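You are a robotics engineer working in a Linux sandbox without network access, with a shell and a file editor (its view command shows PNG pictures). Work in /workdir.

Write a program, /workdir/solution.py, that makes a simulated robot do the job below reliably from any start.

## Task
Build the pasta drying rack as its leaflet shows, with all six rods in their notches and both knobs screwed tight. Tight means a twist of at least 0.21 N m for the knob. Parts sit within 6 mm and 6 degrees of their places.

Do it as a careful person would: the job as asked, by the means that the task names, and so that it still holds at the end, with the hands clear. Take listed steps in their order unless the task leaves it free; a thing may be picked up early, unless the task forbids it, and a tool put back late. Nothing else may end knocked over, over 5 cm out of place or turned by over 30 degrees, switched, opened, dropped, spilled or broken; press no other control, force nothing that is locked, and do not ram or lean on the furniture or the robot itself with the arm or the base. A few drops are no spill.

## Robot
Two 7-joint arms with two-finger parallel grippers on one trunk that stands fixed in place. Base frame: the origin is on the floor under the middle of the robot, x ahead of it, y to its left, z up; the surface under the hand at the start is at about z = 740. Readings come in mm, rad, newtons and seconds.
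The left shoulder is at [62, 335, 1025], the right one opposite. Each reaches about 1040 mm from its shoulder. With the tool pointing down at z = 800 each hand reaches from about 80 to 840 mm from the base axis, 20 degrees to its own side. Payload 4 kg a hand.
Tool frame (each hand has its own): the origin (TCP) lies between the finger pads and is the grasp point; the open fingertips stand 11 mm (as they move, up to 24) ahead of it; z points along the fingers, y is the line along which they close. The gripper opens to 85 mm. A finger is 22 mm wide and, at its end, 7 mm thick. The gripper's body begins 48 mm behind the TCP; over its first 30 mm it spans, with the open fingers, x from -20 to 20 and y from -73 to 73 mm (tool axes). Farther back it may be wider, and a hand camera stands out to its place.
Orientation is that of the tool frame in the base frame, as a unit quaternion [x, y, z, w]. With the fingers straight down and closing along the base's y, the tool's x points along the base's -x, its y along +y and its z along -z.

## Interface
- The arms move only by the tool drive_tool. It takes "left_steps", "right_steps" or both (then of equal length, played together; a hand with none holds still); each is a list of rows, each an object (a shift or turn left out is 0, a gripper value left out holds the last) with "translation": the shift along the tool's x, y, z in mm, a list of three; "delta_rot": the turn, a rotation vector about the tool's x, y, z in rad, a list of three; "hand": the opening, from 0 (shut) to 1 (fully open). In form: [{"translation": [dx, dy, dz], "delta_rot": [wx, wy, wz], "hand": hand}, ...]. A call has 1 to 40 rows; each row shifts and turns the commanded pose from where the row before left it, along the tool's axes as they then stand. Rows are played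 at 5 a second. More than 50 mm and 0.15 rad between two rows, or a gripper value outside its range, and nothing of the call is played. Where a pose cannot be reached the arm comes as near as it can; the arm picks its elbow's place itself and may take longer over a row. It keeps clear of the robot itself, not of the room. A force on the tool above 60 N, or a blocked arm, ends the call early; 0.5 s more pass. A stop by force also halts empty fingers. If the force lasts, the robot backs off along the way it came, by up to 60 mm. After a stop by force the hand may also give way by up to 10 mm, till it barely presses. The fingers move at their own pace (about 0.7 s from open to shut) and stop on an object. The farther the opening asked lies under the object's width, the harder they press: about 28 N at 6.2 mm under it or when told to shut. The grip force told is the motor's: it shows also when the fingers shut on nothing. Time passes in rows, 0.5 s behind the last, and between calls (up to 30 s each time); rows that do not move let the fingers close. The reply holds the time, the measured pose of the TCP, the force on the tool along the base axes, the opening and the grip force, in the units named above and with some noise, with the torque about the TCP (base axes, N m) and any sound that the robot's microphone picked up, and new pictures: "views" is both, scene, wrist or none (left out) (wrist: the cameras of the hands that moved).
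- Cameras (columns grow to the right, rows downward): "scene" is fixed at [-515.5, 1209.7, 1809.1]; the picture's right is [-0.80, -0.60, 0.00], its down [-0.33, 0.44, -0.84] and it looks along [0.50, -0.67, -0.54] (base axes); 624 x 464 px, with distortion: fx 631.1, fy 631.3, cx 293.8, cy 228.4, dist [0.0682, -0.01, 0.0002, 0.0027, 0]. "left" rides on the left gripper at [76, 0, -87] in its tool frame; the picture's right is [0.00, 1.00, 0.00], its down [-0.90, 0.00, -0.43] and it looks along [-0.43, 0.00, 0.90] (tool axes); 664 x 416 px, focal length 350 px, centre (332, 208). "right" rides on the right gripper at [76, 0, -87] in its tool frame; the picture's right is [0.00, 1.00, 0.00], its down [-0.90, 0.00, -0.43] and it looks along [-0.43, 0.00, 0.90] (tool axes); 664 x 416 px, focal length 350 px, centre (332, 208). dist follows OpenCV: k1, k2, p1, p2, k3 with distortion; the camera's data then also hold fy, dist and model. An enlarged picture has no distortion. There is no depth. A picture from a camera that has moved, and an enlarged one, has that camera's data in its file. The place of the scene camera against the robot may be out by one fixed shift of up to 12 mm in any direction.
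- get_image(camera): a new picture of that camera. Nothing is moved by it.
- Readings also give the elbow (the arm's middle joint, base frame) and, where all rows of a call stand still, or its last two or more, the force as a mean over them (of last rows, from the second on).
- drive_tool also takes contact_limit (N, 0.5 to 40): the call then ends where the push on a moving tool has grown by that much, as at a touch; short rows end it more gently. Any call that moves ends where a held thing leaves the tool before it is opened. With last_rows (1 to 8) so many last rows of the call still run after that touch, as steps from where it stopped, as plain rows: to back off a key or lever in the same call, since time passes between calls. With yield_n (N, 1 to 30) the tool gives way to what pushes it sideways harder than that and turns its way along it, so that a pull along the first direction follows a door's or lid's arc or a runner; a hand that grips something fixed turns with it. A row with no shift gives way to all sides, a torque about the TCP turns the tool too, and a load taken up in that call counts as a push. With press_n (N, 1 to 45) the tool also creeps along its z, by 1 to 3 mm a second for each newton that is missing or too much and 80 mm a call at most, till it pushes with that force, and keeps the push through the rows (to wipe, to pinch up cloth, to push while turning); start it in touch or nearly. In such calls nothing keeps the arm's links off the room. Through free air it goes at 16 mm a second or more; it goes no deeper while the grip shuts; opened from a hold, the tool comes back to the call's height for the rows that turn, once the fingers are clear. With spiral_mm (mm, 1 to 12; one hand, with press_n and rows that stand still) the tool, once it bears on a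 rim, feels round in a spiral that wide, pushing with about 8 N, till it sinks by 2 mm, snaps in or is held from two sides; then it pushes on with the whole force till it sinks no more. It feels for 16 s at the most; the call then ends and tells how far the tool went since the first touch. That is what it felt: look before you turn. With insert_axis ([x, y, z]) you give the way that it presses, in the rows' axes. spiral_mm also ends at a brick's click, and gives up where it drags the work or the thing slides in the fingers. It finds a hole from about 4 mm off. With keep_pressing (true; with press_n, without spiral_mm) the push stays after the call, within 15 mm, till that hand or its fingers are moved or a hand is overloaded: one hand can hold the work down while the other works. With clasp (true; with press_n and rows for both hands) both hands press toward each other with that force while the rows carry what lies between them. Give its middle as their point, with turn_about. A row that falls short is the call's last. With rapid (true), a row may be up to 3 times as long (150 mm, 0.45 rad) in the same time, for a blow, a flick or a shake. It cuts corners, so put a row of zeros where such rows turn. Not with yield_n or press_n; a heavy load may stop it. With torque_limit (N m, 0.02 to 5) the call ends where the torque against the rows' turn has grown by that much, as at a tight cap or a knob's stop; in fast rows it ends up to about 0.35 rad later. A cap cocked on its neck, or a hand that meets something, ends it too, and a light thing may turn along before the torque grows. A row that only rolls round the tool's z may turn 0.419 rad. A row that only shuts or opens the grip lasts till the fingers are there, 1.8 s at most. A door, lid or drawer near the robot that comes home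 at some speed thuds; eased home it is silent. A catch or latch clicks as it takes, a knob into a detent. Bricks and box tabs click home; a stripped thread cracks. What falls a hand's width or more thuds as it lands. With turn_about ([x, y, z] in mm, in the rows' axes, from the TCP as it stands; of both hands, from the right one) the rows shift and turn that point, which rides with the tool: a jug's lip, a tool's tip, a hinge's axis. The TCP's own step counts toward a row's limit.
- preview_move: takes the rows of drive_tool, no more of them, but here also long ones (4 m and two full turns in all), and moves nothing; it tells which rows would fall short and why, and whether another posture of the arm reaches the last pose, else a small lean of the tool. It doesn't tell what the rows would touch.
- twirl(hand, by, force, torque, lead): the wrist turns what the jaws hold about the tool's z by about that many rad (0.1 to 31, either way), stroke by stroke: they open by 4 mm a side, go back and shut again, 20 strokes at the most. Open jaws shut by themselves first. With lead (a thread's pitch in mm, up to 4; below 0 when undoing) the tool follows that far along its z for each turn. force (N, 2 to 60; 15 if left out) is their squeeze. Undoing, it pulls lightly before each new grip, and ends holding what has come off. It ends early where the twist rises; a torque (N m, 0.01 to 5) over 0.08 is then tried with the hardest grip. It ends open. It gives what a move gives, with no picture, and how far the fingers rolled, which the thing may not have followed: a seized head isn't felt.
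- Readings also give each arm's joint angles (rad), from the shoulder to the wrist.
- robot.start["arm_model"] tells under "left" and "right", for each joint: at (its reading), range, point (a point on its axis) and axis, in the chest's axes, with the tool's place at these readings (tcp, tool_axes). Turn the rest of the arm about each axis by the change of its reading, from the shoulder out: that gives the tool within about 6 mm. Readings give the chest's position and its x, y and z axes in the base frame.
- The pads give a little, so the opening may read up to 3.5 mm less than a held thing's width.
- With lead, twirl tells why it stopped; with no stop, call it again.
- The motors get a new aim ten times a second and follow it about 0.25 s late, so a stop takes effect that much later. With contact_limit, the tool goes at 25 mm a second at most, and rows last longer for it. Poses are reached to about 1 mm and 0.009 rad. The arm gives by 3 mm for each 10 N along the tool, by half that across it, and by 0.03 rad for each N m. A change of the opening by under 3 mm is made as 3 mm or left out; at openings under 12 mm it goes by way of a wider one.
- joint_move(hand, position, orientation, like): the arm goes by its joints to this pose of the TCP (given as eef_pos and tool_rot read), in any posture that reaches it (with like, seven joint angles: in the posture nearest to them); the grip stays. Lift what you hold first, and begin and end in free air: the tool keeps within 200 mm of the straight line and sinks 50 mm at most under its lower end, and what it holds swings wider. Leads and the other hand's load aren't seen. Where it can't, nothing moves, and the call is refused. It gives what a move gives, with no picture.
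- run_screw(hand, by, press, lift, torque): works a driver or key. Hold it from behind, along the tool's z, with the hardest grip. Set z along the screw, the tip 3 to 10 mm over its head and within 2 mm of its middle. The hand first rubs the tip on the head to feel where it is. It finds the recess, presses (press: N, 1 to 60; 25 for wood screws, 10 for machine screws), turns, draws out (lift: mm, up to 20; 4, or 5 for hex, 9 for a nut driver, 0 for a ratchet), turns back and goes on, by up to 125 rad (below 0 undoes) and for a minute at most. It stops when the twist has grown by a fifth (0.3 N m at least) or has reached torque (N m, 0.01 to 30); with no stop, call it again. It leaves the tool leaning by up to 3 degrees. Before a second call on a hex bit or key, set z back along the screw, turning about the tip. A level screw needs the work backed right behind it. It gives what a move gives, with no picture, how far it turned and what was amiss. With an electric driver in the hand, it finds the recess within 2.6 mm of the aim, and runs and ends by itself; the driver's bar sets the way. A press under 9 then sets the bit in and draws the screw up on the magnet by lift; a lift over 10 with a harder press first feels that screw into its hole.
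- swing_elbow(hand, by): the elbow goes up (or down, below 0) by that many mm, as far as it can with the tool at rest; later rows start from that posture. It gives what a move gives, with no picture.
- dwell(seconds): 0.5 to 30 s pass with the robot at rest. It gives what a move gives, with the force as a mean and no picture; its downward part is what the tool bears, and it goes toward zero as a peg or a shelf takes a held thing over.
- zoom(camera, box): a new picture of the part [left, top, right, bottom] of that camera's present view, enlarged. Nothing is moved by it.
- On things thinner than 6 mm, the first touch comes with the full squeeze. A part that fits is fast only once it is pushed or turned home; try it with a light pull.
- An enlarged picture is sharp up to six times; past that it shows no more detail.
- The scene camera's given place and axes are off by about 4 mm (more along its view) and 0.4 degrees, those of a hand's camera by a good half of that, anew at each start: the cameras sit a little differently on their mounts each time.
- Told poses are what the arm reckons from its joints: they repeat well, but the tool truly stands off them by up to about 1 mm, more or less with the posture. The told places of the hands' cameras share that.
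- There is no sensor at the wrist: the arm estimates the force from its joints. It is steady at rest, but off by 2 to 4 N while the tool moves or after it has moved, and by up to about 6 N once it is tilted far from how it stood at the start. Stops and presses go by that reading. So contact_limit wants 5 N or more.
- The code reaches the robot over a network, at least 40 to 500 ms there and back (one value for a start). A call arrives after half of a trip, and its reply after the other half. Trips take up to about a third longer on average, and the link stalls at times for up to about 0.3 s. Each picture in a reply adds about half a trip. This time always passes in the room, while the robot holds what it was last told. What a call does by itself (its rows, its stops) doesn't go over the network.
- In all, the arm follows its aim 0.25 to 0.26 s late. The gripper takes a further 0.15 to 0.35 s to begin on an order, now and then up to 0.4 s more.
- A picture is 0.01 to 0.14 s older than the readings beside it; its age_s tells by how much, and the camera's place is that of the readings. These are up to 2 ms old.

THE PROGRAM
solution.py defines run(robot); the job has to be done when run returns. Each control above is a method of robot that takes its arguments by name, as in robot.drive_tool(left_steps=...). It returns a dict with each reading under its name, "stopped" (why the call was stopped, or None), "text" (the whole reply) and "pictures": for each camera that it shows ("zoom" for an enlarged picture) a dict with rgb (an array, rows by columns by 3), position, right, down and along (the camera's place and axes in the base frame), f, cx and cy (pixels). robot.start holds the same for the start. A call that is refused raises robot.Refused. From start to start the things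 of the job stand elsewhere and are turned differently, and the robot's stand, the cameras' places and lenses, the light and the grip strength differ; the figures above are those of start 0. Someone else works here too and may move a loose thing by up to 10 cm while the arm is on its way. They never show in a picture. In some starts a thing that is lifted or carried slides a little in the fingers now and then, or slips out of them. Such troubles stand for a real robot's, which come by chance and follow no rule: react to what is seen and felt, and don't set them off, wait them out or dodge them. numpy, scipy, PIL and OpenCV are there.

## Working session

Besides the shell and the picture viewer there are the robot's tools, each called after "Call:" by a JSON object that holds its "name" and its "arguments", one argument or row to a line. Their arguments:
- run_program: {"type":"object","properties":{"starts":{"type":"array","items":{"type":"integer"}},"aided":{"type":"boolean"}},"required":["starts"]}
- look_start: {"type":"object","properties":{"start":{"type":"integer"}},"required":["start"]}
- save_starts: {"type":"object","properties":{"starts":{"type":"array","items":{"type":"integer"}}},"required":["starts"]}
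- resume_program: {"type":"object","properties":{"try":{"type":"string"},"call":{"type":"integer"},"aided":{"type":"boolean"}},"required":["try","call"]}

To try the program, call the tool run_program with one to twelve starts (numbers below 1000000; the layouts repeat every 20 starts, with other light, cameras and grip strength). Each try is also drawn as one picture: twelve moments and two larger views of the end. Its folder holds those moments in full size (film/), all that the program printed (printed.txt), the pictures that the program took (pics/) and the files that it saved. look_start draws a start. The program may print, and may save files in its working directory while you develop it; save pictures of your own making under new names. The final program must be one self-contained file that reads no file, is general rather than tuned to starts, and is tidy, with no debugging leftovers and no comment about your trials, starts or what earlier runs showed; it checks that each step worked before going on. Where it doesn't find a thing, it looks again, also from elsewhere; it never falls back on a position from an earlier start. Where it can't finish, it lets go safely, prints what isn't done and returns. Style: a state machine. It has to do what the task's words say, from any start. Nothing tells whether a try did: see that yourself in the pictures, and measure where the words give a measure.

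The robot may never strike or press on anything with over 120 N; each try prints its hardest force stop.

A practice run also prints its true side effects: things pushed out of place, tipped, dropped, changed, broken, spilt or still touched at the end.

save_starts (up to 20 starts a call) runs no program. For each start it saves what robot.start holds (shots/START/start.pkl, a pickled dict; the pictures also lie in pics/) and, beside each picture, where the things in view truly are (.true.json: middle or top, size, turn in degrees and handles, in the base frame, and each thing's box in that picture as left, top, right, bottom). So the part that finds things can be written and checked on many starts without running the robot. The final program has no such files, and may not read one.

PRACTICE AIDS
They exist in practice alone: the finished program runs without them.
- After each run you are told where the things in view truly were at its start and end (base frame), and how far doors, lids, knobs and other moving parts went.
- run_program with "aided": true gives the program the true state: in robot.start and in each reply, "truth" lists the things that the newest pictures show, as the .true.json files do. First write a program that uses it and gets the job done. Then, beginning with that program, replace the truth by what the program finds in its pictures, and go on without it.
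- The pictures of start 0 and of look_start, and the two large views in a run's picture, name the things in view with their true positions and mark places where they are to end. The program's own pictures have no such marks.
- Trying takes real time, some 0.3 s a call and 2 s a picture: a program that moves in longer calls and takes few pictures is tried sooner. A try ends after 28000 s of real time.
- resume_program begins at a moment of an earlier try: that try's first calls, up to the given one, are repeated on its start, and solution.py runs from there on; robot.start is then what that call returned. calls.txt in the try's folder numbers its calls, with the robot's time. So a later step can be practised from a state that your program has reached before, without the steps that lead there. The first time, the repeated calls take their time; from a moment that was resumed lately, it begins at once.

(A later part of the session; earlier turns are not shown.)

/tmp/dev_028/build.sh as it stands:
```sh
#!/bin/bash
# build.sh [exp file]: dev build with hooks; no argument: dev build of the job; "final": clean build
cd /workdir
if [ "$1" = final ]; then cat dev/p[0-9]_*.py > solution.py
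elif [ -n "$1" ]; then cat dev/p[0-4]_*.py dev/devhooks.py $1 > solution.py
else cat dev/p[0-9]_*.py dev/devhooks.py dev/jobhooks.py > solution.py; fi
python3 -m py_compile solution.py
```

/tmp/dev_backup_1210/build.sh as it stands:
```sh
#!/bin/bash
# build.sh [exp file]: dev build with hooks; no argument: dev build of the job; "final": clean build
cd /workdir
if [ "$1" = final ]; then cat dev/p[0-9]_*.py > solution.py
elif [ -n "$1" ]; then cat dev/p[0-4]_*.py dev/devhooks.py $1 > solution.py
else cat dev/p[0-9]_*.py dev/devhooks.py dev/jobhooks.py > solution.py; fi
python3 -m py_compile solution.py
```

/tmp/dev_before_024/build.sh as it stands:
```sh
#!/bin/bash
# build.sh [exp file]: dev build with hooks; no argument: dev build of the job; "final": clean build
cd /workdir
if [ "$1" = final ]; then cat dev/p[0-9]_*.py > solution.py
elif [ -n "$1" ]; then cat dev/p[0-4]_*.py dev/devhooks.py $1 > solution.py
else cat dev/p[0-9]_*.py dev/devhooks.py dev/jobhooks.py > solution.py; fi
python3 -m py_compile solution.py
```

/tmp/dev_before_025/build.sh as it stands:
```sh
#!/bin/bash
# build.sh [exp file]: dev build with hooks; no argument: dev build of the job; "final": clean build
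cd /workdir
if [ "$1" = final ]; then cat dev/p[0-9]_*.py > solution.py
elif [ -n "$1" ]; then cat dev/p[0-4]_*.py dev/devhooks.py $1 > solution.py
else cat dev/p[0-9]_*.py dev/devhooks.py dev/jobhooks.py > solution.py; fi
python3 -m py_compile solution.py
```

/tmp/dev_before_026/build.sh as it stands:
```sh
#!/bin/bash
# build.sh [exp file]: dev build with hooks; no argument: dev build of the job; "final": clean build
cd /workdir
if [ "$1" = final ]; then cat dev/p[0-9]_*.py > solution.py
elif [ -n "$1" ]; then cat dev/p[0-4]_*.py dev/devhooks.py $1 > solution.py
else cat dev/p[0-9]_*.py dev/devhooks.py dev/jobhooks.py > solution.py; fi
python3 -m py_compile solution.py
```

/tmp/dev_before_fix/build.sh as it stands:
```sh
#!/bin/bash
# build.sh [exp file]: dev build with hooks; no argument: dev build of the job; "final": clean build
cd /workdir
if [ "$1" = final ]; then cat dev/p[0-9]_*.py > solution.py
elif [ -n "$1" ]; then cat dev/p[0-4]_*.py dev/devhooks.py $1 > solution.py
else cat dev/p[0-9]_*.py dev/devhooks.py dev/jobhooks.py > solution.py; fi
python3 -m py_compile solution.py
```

```bash
cd /workdir; sleep 45; cat /tmp/mock_a.txt; dev/build.sh final; awk 'length>120' solution.py; diff /tmp/solution_028.py solution.py; python3 -m pyflakes solution.py 2>&1 | head; cp solution.py /tmp/solution_035.py
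```

```text
1178 The rack is built and both knobs are tight.
5 sim 1178 s, calls 809, pics 160, real 54 s, built 14 /tmp/mock13574
1186 The rack is built and both knobs are tight.
0 sim 1186 s, calls 792, pics 156, real 25 s, built 14 /tmp/mock13574
1007 The rack is built and both knobs are tight.
15 sim 1007 s, calls 729, pics 152, real 14 s, built 14 /tmp/mock13574
494a495,498
> STROKE = 0.75 * np.pi
> FARTHEST_ROLL = 1.8
> 
> 
567a572,575
>     def roll(self, joints):
>         """How far the wrist is turned about the tool's z from the middle of its range."""
>         return joints[6] * self.signs[6]
> 
693c701,704
<         """Turn the joints evenly to a posture, in legs so short that the arm has no reason to take another way."""
---
>         """Turn the joints evenly to a posture, in legs so short that the arm has no reason to take another way.
> 
>         It ends early, and gives False, where the arm takes another posture on the way than it was asked to.
>         """
696c707,708
<                 return self.jump(self.arm.forward(joints)[2] if goal is None else goal, joints)
---
>                 self.jump(self.arm.forward(joints)[2] if goal is None else goal, joints)
>                 return goal is not None or np.abs(self.joints - joints).max() < 0.7
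701,702c713,714
<         self.stride(max(middles, key=self.arm.is_regular), None, splits - 1)
<         self.stride(joints, goal, splits - 1)
---
>         middle = max(middles, key=self.arm.is_regular)
>         return self.stride(middle, None, splits - 1) and self.stride(joints, goal, splits - 1)
708,713c720,736
<     def twirl(self, by, torque, lead):
<         """Turn what the fingers hold, stroke by stroke; did the twist rise to the torque?"""
<         self.read(self.robot.twirl(hand=self.side, by=by, force=15, torque=torque, lead=lead))
<         if self.stopped and "torque" not in self.stopped:
<             raise Trouble(f"the {self.side} hand was stopped in turning: {self.stopped}")
<         return bool(self.stopped)
---
>     def twirl(self, centre, strokes, torque, pitch):
>         """Screw what stands between the fingers down about an upright axis, or up; did the twist rise to the torque?
> 
>         Each stroke keeps to the middle of the wrist's range, since near its end the arm swings its elbow round.
>         """
>         way = int(np.sign(strokes))
>         for _ in range(abs(strokes)):
>             if self.squeeze < 5:
>                 lobes = np.clip(np.rint(np.degrees(-way * STROKE / 2 - self.arm.roll(self.joints)) / 45), -3, 3)
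>                 self.drive(shift(*(centre - self.tool[:3, 3])[:2]) @ self.tool @ turn("z", 45 * lobes))
>             by = way * float(np.clip(FARTHEST_ROLL - way * self.arm.roll(self.joints), 0.1, STROKE))
>             self.read(self.robot.twirl(hand=self.side, by=by, force=15, torque=torque, lead=way * pitch))
>             if self.stopped and "torque" not in self.stopped:
>                 raise Trouble(f"the {self.side} hand was stopped in turning: {self.stopped}")
>             if self.stopped:
>                 return True
>         return False
963a987
> REARMOST = -0.5
1156c1180
<         reared = [joints - (0, back, 0, out, 0, 0, 0)
---
>         reared = [joints - (0, min(back, joints[1] - REARMOST), 0, out, 0, 0, 0)
1211,1213c1235,1239
<         for station in self.route(hand, joints)[1:-1]:
<             hand.stride(station)
<         hand.stride(joints, tool)
---
>         """Go along a clear route to the pose, and along a new one from wherever the arm strays from it."""
>         for _ in range(4):
>             if all(map(hand.stride, self.route(hand, joints)[1:-1])) and hand.stride(joints, tool):
>                 return
>         raise Blocked(f"the {hand.side} arm doesn't keep to its way")
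1270c1296
<                 access.cost += (access.joints[6] * access.hand.arm.signs[6] - STROKE_START) ** 2
---
>                 access.cost += (access.hand.arm.roll(access.joints) - STROKE_START) ** 2
2308c2334
<             stopped = hand.twirl(3 * np.pi, TIGHT, THREAD_PITCH)
---
>             stopped = hand.twirl(knob.pose[:3, 3], 4, TIGHT, THREAD_PITCH)
2322c2348
<                 hand.twirl(-2 * np.pi, TIGHT, -THREAD_PITCH)
---
>                 hand.twirl(knob.pose[:3, 3], -3, TIGHT, THREAD_PITCH)
python3.13: No module named pyflakes
```

Call:
{"name": "run_program", "arguments": {
  "starts": [162,166,169,172,173,174,176,179,180,183,184,185]
}}

```text
start 162: the program ran to its end; ended at 1961 s after 984 calls; force stops 0; side effects: none; picture: runs/035_start162/film.png
truly, at the start (base frame, mm): rack base middle [396.0, 149.0, 767.0], turned -105.0 degrees; post middle [444.0, 362.0, 764.0], turned 92.0 degrees; notched arm middle [441.0, 492.0, 761.0], turned -88.0 degrees; keeper strip middle [516.0, -227.0, 763.0], turned 178.0 degrees; post middle [441.0, 424.0, 764.0], turned 92.0 degrees; notched arm middle [363.0, 587.0, 761.0], turned 93.0 degrees; keeper strip middle [561.0, -229.0, 763.0], turned 178.0 degrees; rod middle [287.0, -219.0, 764.0], turned -92.0 degrees; rod middle [324.0, -220.0, 764.0], turned -92.0 degrees; rod middle [361.0, -222.0, 764.0], turned -92.0 degrees; rod middle [398.0, -223.0, 764.0], turned -92.0 degrees; rod middle [435.0, -224.0, 764.0], turned -92.0 degrees; rod middle [472.0, -226.0, 764.0], turned -92.0 degrees; knob middle [299.0, 376.0, 760.0], turned -174.0 degrees; knob middle [250.0, 414.0, 760.0], turned 1.0 degrees; rod board middle [428.0, -224.0, 753.0], turned -92.0 degrees
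truly, at the end (base frame, mm): rack base middle [396.0, 149.0, 767.0], turned -105.0 degrees; post middle [367.0, 38.0, 870.0], turned -104.0 degrees; notched arm middle [425.0, 261.0, 949.0], turned -104.0 degrees; keeper strip middle [367.0, 38.0, 965.0], turned -104.0 degrees; post middle [425.0, 261.0, 870.0], turned -105.0 degrees; notched arm middle [367.0, 38.0, 949.0], turned 77.0 degrees; keeper strip middle [425.0, 261.0, 965.0], turned -105.0 degrees; rod middle [489.0, 126.0, 953.0], turned -105.0 degrees; rod middle [303.0, 173.0, 953.0], turned 75.0 degrees; rod middle [336.0, 164.0, 953.0], turned 75.0 degrees; rod middle [456.0, 134.0, 953.0], turned -105.0 degrees; rod middle [423.0, 142.0, 953.0], turned -105.0 degrees; rod middle [368.0, 156.0, 953.0], turned 75.0 degrees; knob middle [367.0, 38.0, 980.0], turned 147.0 degrees; knob middle [425.0, 261.0, 980.0], turned 6.0 degrees
The rack is built and both knobs are tight.

start 166: the program ran to its end; ended at 1763 s after 980 calls; force stops 0; side effects: none; picture: runs/035_start166/film.png
truly, at the start (base frame, mm): rack base middle [456.0, 164.0, 767.0], turned 29.0 degrees; post middle [496.0, 355.0, 764.0], turned 90.0 degrees; notched arm middle [499.0, 485.0, 761.0], turned -90.0 degrees; keeper strip middle [548.0, -167.0, 763.0], turned 177.0 degrees; post middle [496.0, 417.0, 764.0], turned 90.0 degrees; notched arm middle [503.0, 588.0, 761.0], turned -120.0 degrees; keeper strip middle [593.0, -169.0, 763.0], turned 177.0 degrees; rod middle [319.0, -155.0, 764.0], turned -93.0 degrees; rod middle [356.0, -157.0, 764.0], turned -93.0 degrees; rod middle [393.0, -159.0, 764.0], turned -93.0 degrees; rod middle [430.0, -161.0, 764.0], turned -93.0 degrees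; rod middle [467.0, -163.0, 764.0], turned -93.0 degrees; rod middle [504.0, -164.0, 764.0], turned -93.0 degrees; knob middle [305.0, 606.0, 755.0], turned 8.0 degrees; knob middle [347.0, 483.0, 760.0], turned -34.0 degrees; rod board middle [460.0, -162.0, 753.0], turned -93.0 degrees
truly, at the end (base frame, mm): rack base middle [456.0, 164.0, 767.0], turned 29.0 degrees; post middle [356.0, 108.0, 870.0], turned -150.0 degrees; notched arm middle [356.0, 108.0, 949.0], turned 31.0 degrees; keeper strip middle [356.0, 108.0, 965.0], turned -149.0 degrees; post middle [557.0, 220.0, 870.0], turned 29.0 degrees; notched arm middle [557.0, 220.0, 949.0], turned -150.0 degrees; keeper strip middle [557.0, 220.0, 965.0], turned -150.0 degrees; rod middle [469.0, 139.0, 953.0], turned 29.0 degrees; rod middle [443.0, 189.0, 953.0], turned 29.0 degrees; rod middle [486.0, 110.0, 953.0], turned -151.0 degrees; rod middle [504.0, 81.0, 953.0], turned -151.0 degrees; rod middle [409.0, 248.0, 953.0], turned -151.0 degrees; rod middle [425.0, 218.0, 953.0], turned 29.0 degrees; knob middle [356.0, 108.0, 980.0], turned 53.0 degrees; knob middle [557.0, 220.0, 980.0], turned 5.0 degrees
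APPROACH: the notched arm is not where it was
The rack is built and both knobs are tight.

start 169: the program ran to its end; ended at 2116 s after 997 calls; force stops 0; side effects: none; picture: runs/035_start169/film.png
truly, at the start (base frame, mm): rack base middle [399.0, 81.0, 767.0], turned -166.0 degrees; post middle [446.0, 305.0, 764.0], turned 90.0 degrees; notched arm middle [449.0, 435.0, 761.0], turned -90.0 degrees; keeper strip middle [484.0, -207.0, 763.0], turned 179.0 degrees; post middle [446.0, 367.0, 764.0], turned 90.0 degrees; notched arm middle [459.0, 547.0, 759.0], turned 72.0 degrees; keeper strip middle [529.0, -207.0, 763.0], turned 179.0 degrees; rod middle [255.0, -205.0, 764.0], turned -91.0 degrees; rod middle [292.0, -205.0, 764.0], turned -91.0 degrees; rod middle [329.0, -205.0, 764.0], turned -91.0 degrees; rod middle [366.0, -206.0, 764.0], turned -91.0 degrees; rod middle [403.0, -206.0, 764.0], turned -91.0 degrees; rod middle [440.0, -207.0, 764.0], turned -91.0 degrees; knob middle [256.0, 500.0, 760.0], turned -132.0 degrees; knob middle [296.0, 251.0, 755.0], turned 3.0 degrees; pasta rack leaflet middle [694.0, 46.0, 873.0], turned -87.0 degrees
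truly, at the end (base frame, mm): rack base middle [399.0, 81.0, 767.0], turned -166.0 degrees; post middle [287.0, 54.0, 870.0], turned -165.0 degrees; notched arm middle [287.0, 54.0, 949.0], turned 15.0 degrees; keeper strip middle [288.0, 54.0, 965.0], turned -165.0 degrees; post middle [511.0, 108.0, 870.0], turned 13.0 degrees; notched arm middle [511.0, 108.0, 949.0], turned -167.0 degrees; keeper strip middle [511.0, 109.0, 965.0], turned -167.0 degrees; rod middle [423.0, -12.0, 953.0], turned -166.0 degrees; rod middle [377.0, 175.0, 953.0], turned 14.0 degrees; rod middle [384.0, 141.0, 953.0], turned 14.0 degrees; rod middle [405.0, 54.0, 953.0], turned 14.0 degrees; rod middle [414.0, 21.0, 953.0], turned -166.0 degrees; rod middle [391.0, 108.0, 953.0], turned 14.0 degrees; knob middle [511.0, 108.0, 980.0], turned 81.0 degrees; knob middle [287.0, 54.0, 980.0], turned 175.0 degrees
The rack is built and both knobs are tight.

start 172: the program ran to its end; ended at 1891 s after 1032 calls; force stops 0; side effects: none; picture: runs/035_start172/film.png
truly, at the start (base frame, mm): rack base middle [413.0, 86.0, 767.0], turned -97.0 degrees; post middle [446.0, 305.0, 764.0], turned 90.0 degrees; notched arm middle [449.0, 435.0, 761.0], turned -90.0 degrees; keeper strip middle [505.0, -214.0, 763.0], turned -180.0 degrees; post middle [446.0, 367.0, 764.0], turned 90.0 degrees; notched arm middle [380.0, 546.0, 759.0], turned -75.0 degrees; keeper strip middle [550.0, -213.0, 763.0], turned -180.0 degrees; rod middle [276.0, -215.0, 764.0], turned -90.0 degrees; rod middle [313.0, -215.0, 764.0], turned -90.0 degrees; rod middle [350.0, -215.0, 764.0], turned -90.0 degrees; rod middle [387.0, -214.0, 764.0], turned -90.0 degrees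; rod middle [424.0, -214.0, 764.0], turned -90.0 degrees; rod middle [461.0, -214.0, 764.0], turned -90.0 degrees; knob middle [228.0, 422.0, 755.0], turned 103.0 degrees; knob middle [301.0, 298.0, 760.0], turned -95.0 degrees; pasta rack leaflet middle [733.0, 62.0, 873.0], turned -95.0 degrees
truly, at the end (base frame, mm): rack base middle [413.0, 87.0, 767.0], turned -97.0 degrees; post middle [426.0, 201.0, 870.0], turned -96.0 degrees; notched arm middle [400.0, -28.0, 949.0], turned 84.0 degrees; keeper strip middle [400.0, -28.0, 965.0], turned 84.0 degrees; post middle [400.0, -28.0, 870.0], turned 83.0 degrees; notched arm middle [426.0, 201.0, 949.0], turned -95.0 degrees; keeper strip middle [426.0, 200.0, 965.0], turned 85.0 degrees; rod middle [385.0, 90.0, 953.0], turned 83.0 degrees; rod middle [475.0, 81.0, 953.0], turned 83.0 degrees; rod middle [441.0, 84.0, 953.0], turned -97.0 degrees; rod middle [508.0, 76.0, 953.0], turned 83.0 degrees; rod middle [317.0, 96.0, 953.0], turned -96.0 degrees; rod middle [351.0, 93.0, 953.0], turned 83.0 degrees; knob middle [426.0, 201.0, 980.0], turned 105.0 degrees; knob middle [400.0, -27.0, 980.0], turned -165.0 degrees
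The rack is built and both knobs are tight.

start 173: the program ran to its end; ended at 1963 s after 1072 calls; force stops 0; side effects: none; picture: runs/035_start173/film.png
truly, at the start (base frame, mm): rack base middle [404.0, 86.0, 767.0], turned -110.0 degrees; post middle [437.0, 329.0, 764.0], turned 92.0 degrees; notched arm middle [436.0, 459.0, 761.0], turned -88.0 degrees; keeper strip middle [495.0, -244.0, 763.0], turned 175.0 degrees; post middle [435.0, 391.0, 764.0], turned 92.0 degrees; notched arm middle [433.0, 523.0, 761.0], turned -88.0 degrees; keeper strip middle [540.0, -248.0, 763.0], turned 175.0 degrees; rod middle [267.0, -223.0, 764.0], turned -95.0 degrees; rod middle [304.0, -226.0, 764.0], turned -95.0 degrees; rod middle [341.0, -230.0, 764.0], turned -95.0 degrees; rod middle [378.0, -233.0, 764.0], turned -95.0 degrees; rod middle [415.0, -237.0, 764.0], turned -95.0 degrees; rod middle [451.0, -240.0, 764.0], turned -95.0 degrees; knob middle [280.0, 521.0, 760.0], turned -60.0 degrees; knob middle [257.0, 402.0, 760.0], turned 136.0 degrees; pasta rack leaflet middle [725.0, 140.0, 873.0], turned -93.0 degrees
truly, at the end (base frame, mm): rack base middle [404.0, 86.0, 767.0], turned -110.0 degrees; post middle [444.0, 194.0, 870.0], turned -111.0 degrees; notched arm middle [364.0, -22.0, 949.0], turned 71.0 degrees; keeper strip middle [364.0, -22.0, 965.0], turned 71.0 degrees; post middle [364.0, -22.0, 870.0], turned 70.0 degrees; notched arm middle [444.0, 194.0, 949.0], turned -110.0 degrees; keeper strip middle [444.0, 194.0, 965.0], turned -110.0 degrees; rod middle [345.0, 108.0, 953.0], turned 70.0 degrees; rod middle [494.0, 53.0, 953.0], turned -110.0 degrees; rod middle [313.0, 119.0, 953.0],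 turned 70.0 degrees; rod middle [462.0, 64.0, 953.0], turned -110.0 degrees; rod middle [430.0, 77.0, 953.0], turned -110.0 degrees; rod middle [377.0, 96.0, 953.0], turned -110.0 degrees; knob middle [444.0, 194.0, 980.0], turned -177.0 degrees; knob middle [363.0, -22.0, 980.0], turned -42.0 degrees
PICK: the fingers missed the knob
CHOOSE: no knob is in sight that can be gripped and brought to its place
The rack is built and both knobs are tight.

start 174: the program ran to its end; ended at 1959 s after 1011 calls; force stops 0; side effects: none; picture: runs/035_start174/film.png
truly, at the start (base frame, mm): rack base middle [378.0, 98.0, 767.0], turned -178.0 degrees; post middle [422.0, 343.0, 764.0], turned 89.0 degrees; notched arm middle [375.0, 469.0, 761.0], turned -80.0 degrees; keeper strip middle [491.0, -177.0, 763.0], turned 177.0 degrees; post middle [424.0, 405.0, 764.0], turned 89.0 degrees; notched arm middle [430.0, 537.0, 761.0], turned -91.0 degrees; keeper strip middle [536.0, -179.0, 763.0], turned 177.0 degrees; rod middle [262.0, -166.0, 764.0], turned -93.0 degrees; rod middle [299.0, -168.0, 764.0], turned -93.0 degrees; rod middle [336.0, -170.0, 764.0], turned -93.0 degrees; rod middle [373.0, -172.0, 764.0], turned -93.0 degrees; rod middle [410.0, -173.0, 764.0], turned -93.0 degrees; rod middle [447.0, -175.0, 764.0], turned -93.0 degrees; knob middle [280.0, 319.0, 760.0], turned -5.0 degrees; knob middle [261.0, 560.0, 760.0], turned -79.0 degrees; pasta rack leaflet middle [719.0, 105.0, 873.0], turned -95.0 degrees
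truly, at the end (base frame, mm): rack base middle [379.0, 99.0, 767.0], turned -178.0 degrees; post middle [264.0, 94.0, 870.0], turned -177.0 degrees; notched arm middle [264.0, 94.0, 949.0], turned 3.0 degrees; keeper strip middle [264.0, 94.0, 965.0], turned 3.0 degrees; post middle [493.0, 104.0, 870.0], turned 3.0 degrees; notched arm middle [493.0, 104.0, 949.0], turned -176.0 degrees; keeper strip middle [493.0, 104.0, 965.0], turned -176.0 degrees; rod middle [375.0, 161.0, 953.0], turned 2.0 degrees; rod middle [384.0, 3.0, 953.0], turned -178.0 degrees; rod middle [372.0, 195.0, 953.0], turned 2.0 degrees; rod middle [382.0, 37.0, 953.0], turned -178.0 degrees; rod middle [380.0, 71.0, 953.0], turned -178.0 degrees; rod middle [378.0, 127.0, 953.0], turned -178.0 degrees; knob middle [264.0, 94.0, 980.0], turned 23.0 degrees; knob middle [493.0, 104.0, 980.0], turned 75.0 degrees
The rack is built and both knobs are tight.

start 176: the program ran to its end; ended at 1633 s after 940 calls; force stops 0; side effects: none; picture: runs/035_start176/film.png
truly, at the start (base frame, mm): rack base middle [405.0, 135.0, 767.0], turned -150.0 degrees; post middle [446.0, 355.0, 764.0], turned 90.0 degrees; notched arm middle [343.0, 569.0, 761.0], turned -1.0 degrees; keeper strip middle [494.0, -164.0, 763.0], turned 179.0 degrees; post middle [446.0, 417.0, 764.0], turned 90.0 degrees; notched arm middle [527.0, 597.0, 758.0], turned 98.0 degrees; keeper strip middle [539.0, -164.0, 763.0], turned 179.0 degrees; rod middle [265.0, -161.0, 764.0], turned -91.0 degrees; rod middle [302.0, -161.0, 764.0], turned -91.0 degrees; rod middle [339.0, -162.0, 764.0], turned -91.0 degrees; rod middle [376.0, -162.0, 764.0], turned -91.0 degrees; rod middle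 [413.0, -163.0, 764.0], turned -91.0 degrees; rod middle [450.0, -163.0, 764.0], turned -91.0 degrees; knob middle [508.0, 519.0, 760.0], turned -132.0 degrees; knob middle [495.0, 463.0, 760.0], turned 14.0 degrees; pasta rack leaflet middle [736.0, 180.0, 873.0], turned -104.0 degrees
truly, at the end (base frame, mm): rack base middle [405.0, 135.0, 767.0], turned -150.0 degrees; post middle [306.0, 77.0, 870.0], turned -149.0 degrees; notched arm middle [306.0, 77.0, 949.0], turned 33.0 degrees; keeper strip middle [306.0, 77.0, 965.0], turned -148.0 degrees; post middle [504.0, 193.0, 870.0], turned 31.0 degrees; notched arm middle [504.0, 193.0, 949.0], turned -149.0 degrees; keeper strip middle [504.0, 193.0, 965.0], turned -149.0 degrees; rod middle [456.0, 54.0, 953.0], turned 30.0 degrees; rod middle [355.0, 217.0, 953.0], turned 30.0 degrees; rod middle [372.0, 187.0, 953.0], turned 30.0 degrees; rod middle [438.0, 83.0, 953.0], turned 30.0 degrees; rod middle [419.0, 111.0, 953.0], turned 30.0 degrees; rod middle [389.0, 158.0, 953.0], turned 30.0 degrees; knob middle [306.0, 77.0, 980.0], turned -129.0 degrees; knob middle [504.0, 193.0, 980.0], turned 98.0 degrees
The rack is built and both knobs are tight.

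start 179: the program ran to its end; ended at 1644 s after 985 calls; force stops 0; side effects: none; picture: runs/035_start179/film.png
truly, at the start (base frame, mm): rack base middle [397.0, 180.0, 767.0], turned 174.0 degrees; post middle [426.0, 368.0, 764.0], turned 88.0 degrees; notched arm middle [433.0, 497.0, 761.0], turned -92.0 degrees; keeper strip middle [500.0, -134.0, 763.0], turned -177.0 degrees; post middle [428.0, 429.0, 764.0], turned 88.0 degrees; notched arm middle [435.0, 561.0, 761.0], turned -92.0 degrees; keeper strip middle [545.0, -132.0, 763.0], turned -177.0 degrees; rod middle [271.0, -144.0, 764.0], turned -87.0 degrees; rod middle [308.0, -143.0, 764.0], turned -87.0 degrees; rod middle [345.0, -141.0, 764.0], turned -87.0 degrees; rod middle [382.0, -139.0, 764.0], turned -87.0 degrees; rod middle [419.0, -138.0, 764.0], turned -87.0 degrees; rod middle [456.0, -136.0, 764.0], turned -87.0 degrees; knob middle [247.0, 572.0, 760.0], turned -168.0 degrees; knob middle [261.0, 454.0, 760.0], turned -84.0 degrees; pasta rack leaflet middle [707.0, 125.0, 873.0], turned -96.0 degrees
truly, at the end (base frame, mm): rack base middle [397.0, 179.0, 767.0], turned 175.0 degrees; post middle [512.0, 169.0, 870.0], turned -5.0 degrees; notched arm middle [283.0, 190.0, 949.0], turned -3.0 degrees; keeper strip middle [512.0, 169.0, 965.0], turned 176.0 degrees; post middle [283.0, 190.0, 870.0], turned 176.0 degrees; notched arm middle [512.0, 169.0, 949.0], turned 176.0 degrees; keeper strip middle [283.0, 190.0, 965.0], turned -3.0 degrees; rod middle [392.0, 118.0, 953.0], turned -6.0 degrees; rod middle [400.0, 241.0, 953.0], turned -6.0 degrees; rod middle [390.0, 84.0, 953.0], turned -5.0 degrees; rod middle [405.0, 275.0,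 953.0], turned -5.0 degrees; rod middle [398.0, 207.0, 953.0], turned -6.0 degrees; rod middle [394.0, 152.0, 953.0], turned -6.0 degrees; knob middle [512.0, 169.0, 980.0], turned -76.0 degrees; knob middle [283.0, 190.0, 980.0], turned -163.0 degrees
The rack is built and both knobs are tight.

start 180: the program ran to its end; ended at 2342 s after 1200 calls; force stops 0; side effects: none; picture: runs/035_start180/film.png
truly, at the start (base frame, mm): rack base middle [403.0, 39.0, 767.0], turned -166.0 degrees; post middle [446.0, 255.0, 764.0], turned 90.0 degrees; notched arm middle [449.0, 385.0, 761.0], turned -90.0 degrees; keeper strip middle [497.0, -256.0, 763.0], turned 177.0 degrees; post middle [446.0, 317.0, 764.0], turned 90.0 degrees; notched arm middle [435.0, 463.0, 761.0], turned 71.0 degrees; keeper strip middle [542.0, -258.0, 763.0], turned 177.0 degrees; rod middle [268.0, -246.0, 764.0], turned -93.0 degrees; rod middle [305.0, -247.0, 764.0], turned -93.0 degrees; rod middle [342.0, -249.0, 764.0], turned -93.0 degrees; rod middle [379.0, -251.0, 764.0], turned -93.0 degrees; rod middle [416.0, -253.0, 764.0], turned -93.0 degrees; rod middle [453.0, -254.0, 764.0], turned -93.0 degrees; knob middle [265.0, 431.0, 760.0], turned -77.0 degrees; knob middle [245.0, 215.0, 752.0], turned 122.0 degrees; rod board middle [409.0, -252.0, 753.0], turned -93.0 degrees
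truly, at the end (base frame, mm): rack base middle [403.0, 39.0, 767.0], turned -166.0 degrees; post middle [515.0, 67.0, 870.0], turned 15.0 degrees; notched arm middle [292.0, 12.0, 949.0], turned 14.0 degrees; keeper strip middle [292.0, 11.0, 965.0], turned 14.0 degrees; post middle [292.0, 12.0, 870.0], turned -166.0 degrees; notched arm middle [514.0, 66.0, 949.0], turned -165.0 degrees; keeper strip middle [514.0, 66.0, 965.0], turned -165.0 degrees; rod middle [417.0, -21.0, 953.0], turned 14.0 degrees; rod middle [388.0, 99.0, 953.0], turned -166.0 degrees; rod middle [410.0, 12.0, 953.0], turned 14.0 degrees; rod middle [425.0, -55.0, 953.0], turned 14.0 degrees; rod middle [380.0, 132.0, 953.0], turned 14.0 degrees; rod middle [397.0, 66.0, 953.0], turned -166.0 degrees; knob middle [514.0, 67.0, 980.0], turned 38.0 degrees; knob middle [292.0, 12.0, 980.0], turned 82.0 degrees
ALIGN: the post slipped out of the left hand
PICK: the keeper strip slipped out of the right hand
PICK: the fingers missed the knob
CHOOSE: no knob is in sight that can be gripped and brought to its place
The rack is built and both knobs are tight.

start 183: the program ran to its end; ended at 1948 s after 1009 calls; force stops 0; side effects: none; picture: runs/035_start183/film.png
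truly, at the start (base frame, mm): rack base middle [436.0, 143.0, 767.0], turned -84.0 degrees; post middle [446.0, 355.0, 764.0], turned 90.0 degrees; notched arm middle [449.0, 485.0, 761.0], turned -90.0 degrees; keeper strip middle [501.0, -165.0, 763.0], turned 179.0 degrees; post middle [446.0, 417.0, 764.0], turned 90.0 degrees; notched arm middle [240.0, 556.0, 757.0], turned -174.0 degrees; keeper strip middle [546.0, -165.0, 763.0], turned 179.0 degrees; rod middle [272.0, -161.0, 764.0], turned -91.0 degrees; rod middle [309.0, -161.0, 764.0], turned -91.0 degrees; rod middle [346.0, -162.0, 764.0], turned -91.0 degrees; rod middle [383.0, -163.0, 764.0], turned -91.0 degrees; rod middle [420.0, -163.0, 764.0], turned -91.0 degrees; rod middle [457.0, -164.0, 764.0], turned -91.0 degrees; knob middle [283.0, 340.0, 760.0], turned 66.0 degrees; knob middle [520.0, 602.0, 755.0], turned 172.0 degrees; rod board middle [413.0, -163.0, 753.0], turned -91.0 degrees
truly, at the end (base frame, mm): rack base middle [436.0, 143.0, 767.0], turned -84.0 degrees; post middle [424.0, 257.0, 870.0], turned -83.0 degrees; notched arm middle [448.0, 29.0, 949.0], turned 97.0 degrees; keeper strip middle [448.0, 29.0, 965.0], turned 96.0 degrees; post middle [448.0, 29.0, 870.0], turned 96.0 degrees; notched arm middle [424.0, 257.0, 949.0], turned -83.0 degrees; keeper strip middle [424.0, 257.0, 965.0], turned 97.0 degrees; rod middle [408.0, 140.0, 953.0], turned 96.0 degrees; rod middle [464.0, 147.0, 953.0], turned -84.0 degrees; rod middle [498.0, 150.0, 953.0], turned 96.0 degrees; rod middle [532.0, 153.0, 953.0], turned 96.0 degrees; rod middle [341.0, 132.0, 953.0], turned -84.0 degrees; rod middle [375.0, 136.0, 953.0], turned -84.0 degrees; knob middle [448.0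, 29.0, 980.0], turned -17.0 degrees; knob middle [424.0, 257.0, 980.0], turned -106.0 degrees
The rack is built and both knobs are tight.

start 184: the program ran to its end; ended at 1801 s after 1052 calls; force stops 0; side effects: none; picture: runs/035_start184/film.png
truly, at the start (base frame, mm): rack base middle [386.0, 133.0, 767.0], turned 163.0 degrees; post middle [431.0, 362.0, 764.0], turned 88.0 degrees; notched arm middle [438.0, 492.0, 761.0], turned -92.0 degrees; keeper strip middle [506.0, -185.0, 763.0], turned 180.0 degrees; post middle [433.0, 424.0, 764.0], turned 88.0 degrees; notched arm middle [349.0, 594.0, 761.0], turned 91.0 degrees; keeper strip middle [551.0, -185.0, 763.0], turned 180.0 degrees; rod middle [277.0, -184.0, 764.0], turned -90.0 degrees; rod middle [314.0, -184.0, 764.0], turned -90.0 degrees; rod middle [351.0, -184.0, 764.0], turned -90.0 degrees; rod middle [388.0, -184.0, 764.0], turned -90.0 degrees; rod middle [425.0, -184.0, 764.0], turned -90.0 degrees; rod middle [462.0, -185.0, 764.0], turned -90.0 degrees; knob middle [285.0, 399.0, 760.0], turned 25.0 degrees; knob middle [235.0, 311.0, 755.0], turned -170.0 degrees; rod board middle [418.0, -184.0, 753.0], turned -90.0 degrees
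truly, at the end (base frame, mm): rack base middle [386.0, 133.0, 767.0], turned 163.0 degrees; post middle [496.0, 100.0, 870.0], turned 163.0 degrees; notched arm middle [496.0, 100.0, 949.0], turned 164.0 degrees; keeper strip middle [496.0, 100.0, 965.0], turned 164.0 degrees; post middle [276.0, 166.0, 870.0], turned 162.0 degrees; notched arm middle [276.0, 166.0, 949.0], turned -16.0 degrees; keeper strip middle [276.0, 166.0, 965.0], turned 163.0 degrees; rod middle [394.0, 160.0, 953.0], turned -17.0 degrees; rod middle [369.0, 74.0, 953.0], turned -17.0 degrees; rod middle [403.0, 193.0, 953.0], turned -17.0 degrees; rod middle [412.0, 226.0, 953.0], turned -17.0 degrees; rod middle [359.0, 41.0, 953.0], turned -17.0 degrees; rod middle [378.0, 107.0, 953.0], turned -17.0 degrees; knob middle [496.0, 100.0, 980.0], turned -131.0 degrees; knob middle [276.0, 166.0, 980.0], turned 48.0 degrees
The rack is built and both knobs are tight.

start 185: the program ran to its end; ended at 2046 s after 1036 calls; force stops 0; side effects: none; picture: runs/035_start185/film.png
truly, at the start (base frame, mm): rack base middle [445.0, 125.0, 767.0], turned -163.0 degrees; post middle [496.0, 305.0, 764.0], turned 90.0 degrees; notched arm middle [499.0, 435.0, 761.0], turned -90.0 degrees; keeper strip middle [541.0, -162.0, 763.0], turned -178.0 degrees; post middle [496.0, 367.0, 764.0], turned 90.0 degrees; notched arm middle [545.0, 523.0, 761.0], turned -68.0 degrees; keeper strip middle [586.0, -160.0, 763.0], turned -178.0 degrees; rod middle [312.0, -171.0, 764.0], turned -88.0 degrees; rod middle [349.0, -170.0, 764.0], turned -88.0 degrees; rod middle [386.0, -168.0, 764.0], turned -88.0 degrees; rod middle [423.0, -167.0, 764.0], turned -88.0 degrees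; rod middle [460.0, -165.0, 764.0], turned -88.0 degrees; rod middle [497.0, -164.0, 764.0], turned -88.0 degrees; knob middle [285.0, 299.0, 755.0], turned -84.0 degrees; knob middle [366.0, 522.0, 760.0], turned -76.0 degrees; rod board middle [453.0, -165.0, 753.0], turned -88.0 degrees
truly, at the end (base frame, mm): rack base middle [445.0, 125.0, 767.0], turned -163.0 degrees; post middle [335.0, 92.0, 870.0], turned -162.0 degrees; notched arm middle [335.0, 92.0, 949.0], turned 18.0 degrees; keeper strip middle [335.0, 92.0, 965.0], turned -162.0 degrees; post middle [555.0, 159.0, 870.0], turned 16.0 degrees; notched arm middle [555.0, 158.0, 949.0], turned -163.0 degrees; keeper strip middle [555.0, 158.0, 965.0], turned -163.0 degrees; rod middle [425.0, 184.0, 953.0], turned 17.0 degrees; rod middle [463.0, 66.0, 953.0], turned -163.0 degrees; rod middle [452.0, 98.0, 953.0], turned 17.0 degrees; rod middle [436.0, 152.0, 953.0], turned -163.0 degrees; rod middle [416.0, 217.0, 953.0], turned 17.0 degrees; rod middle [475.0, 34.0, 953.0], turned 17.0 degrees; knob middle [335.0, 92.0, 980.0], turned -95.0 degrees; knob middle [555.0, 159.0, 980.0], turned 174.0 degrees
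The rack is built and both knobs are tight.
```

```bash
cd /workdir; cmp solution.py runs/035_start185/solution.py && echo same; python3 - <<'EOF'
import glob
from PIL import Image, ImageDraw
fs=sorted(glob.glob('runs/035_start*/film'))
W=Image.new('RGB',(4*400,3*330))
for k,d in enumerate(fs):
    im=Image.open(sorted(glob.glob(d+'/*.png'))[-1]).crop((130,10,450,274)).resize((400,330),Image.LANCZOS)
    ImageDraw.Draw(im).text((4,4),d[9:17],fill='yellow'); W.paste(im,(k%4*400,k//4*330))
W.save('/tmp/ends.png')
EOF
sed -n 1,8p solution.py; grep -n -i "start [0-9]\|trial\|batch\|earlier run\|debug\|truth" solution.py
```

```text
same
"""Build the pasta drying rack: posts, notched arms, six rods, keeper strips and knobs, in the leaflet's order.

The hands' cameras find the parts by fitting their shapes to the edges in the pictures. A state machine (Job) then
takes one part at a time: it chooses a hand and a grip, picks the part, measures it in the fingers and its seat on
the rack, lowers it by feel and checks it. After any trouble it gets clear, looks over the table again and goes on.
"""

import contextlib
```

View /tmp/ends.png

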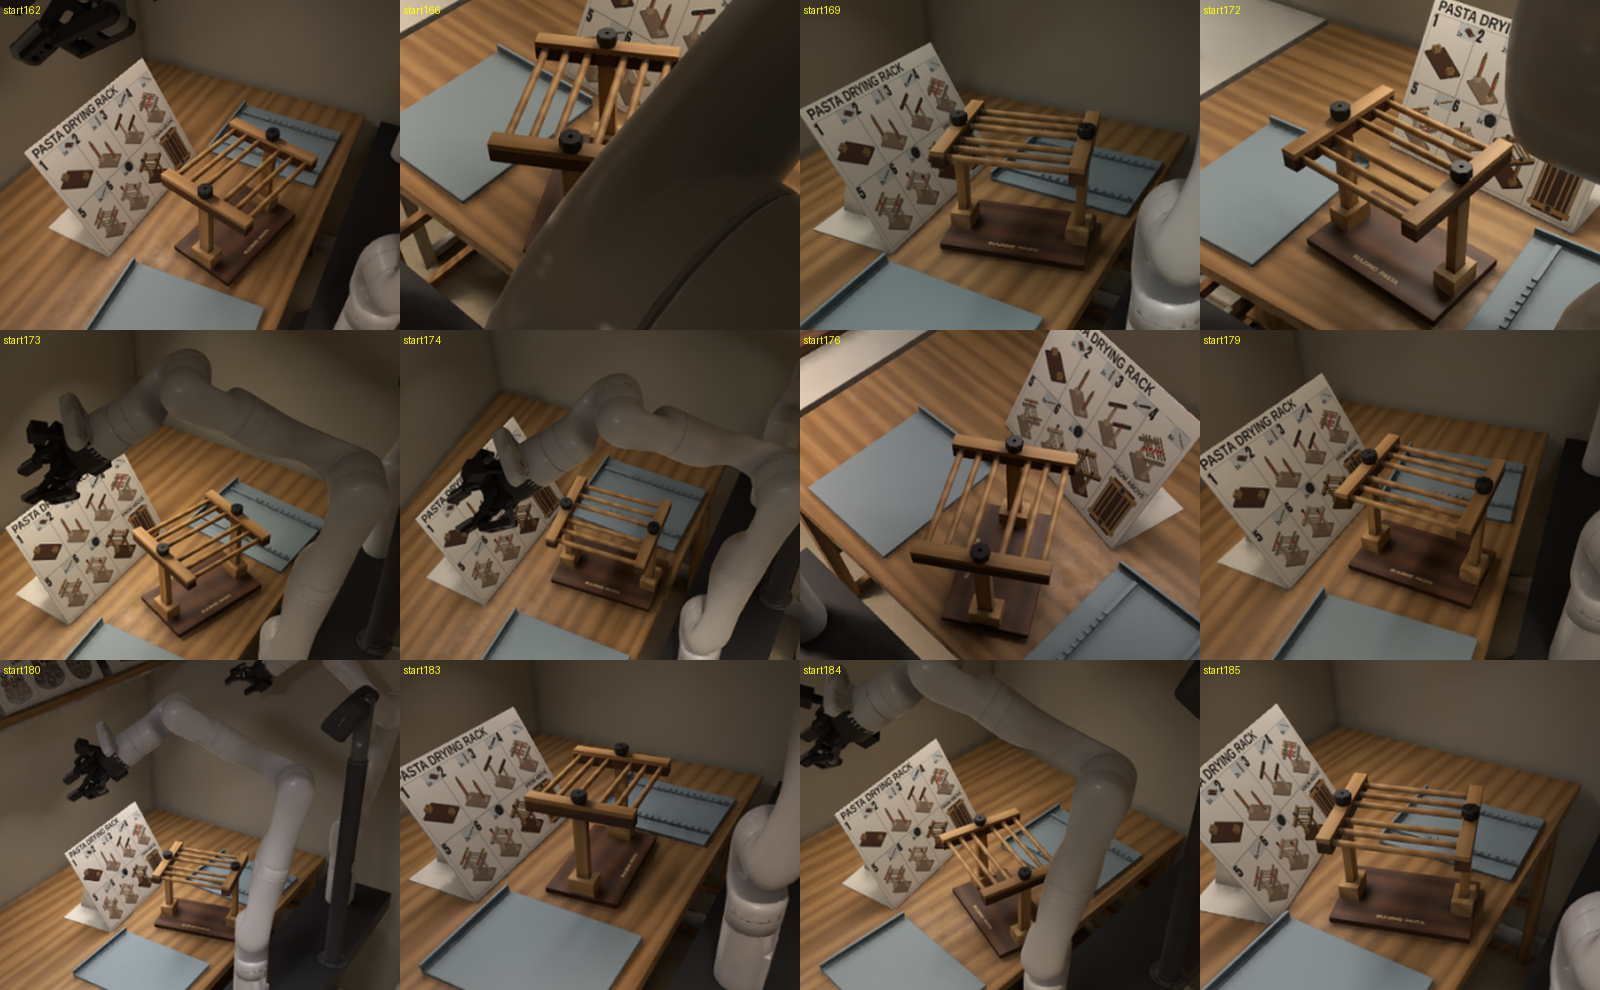

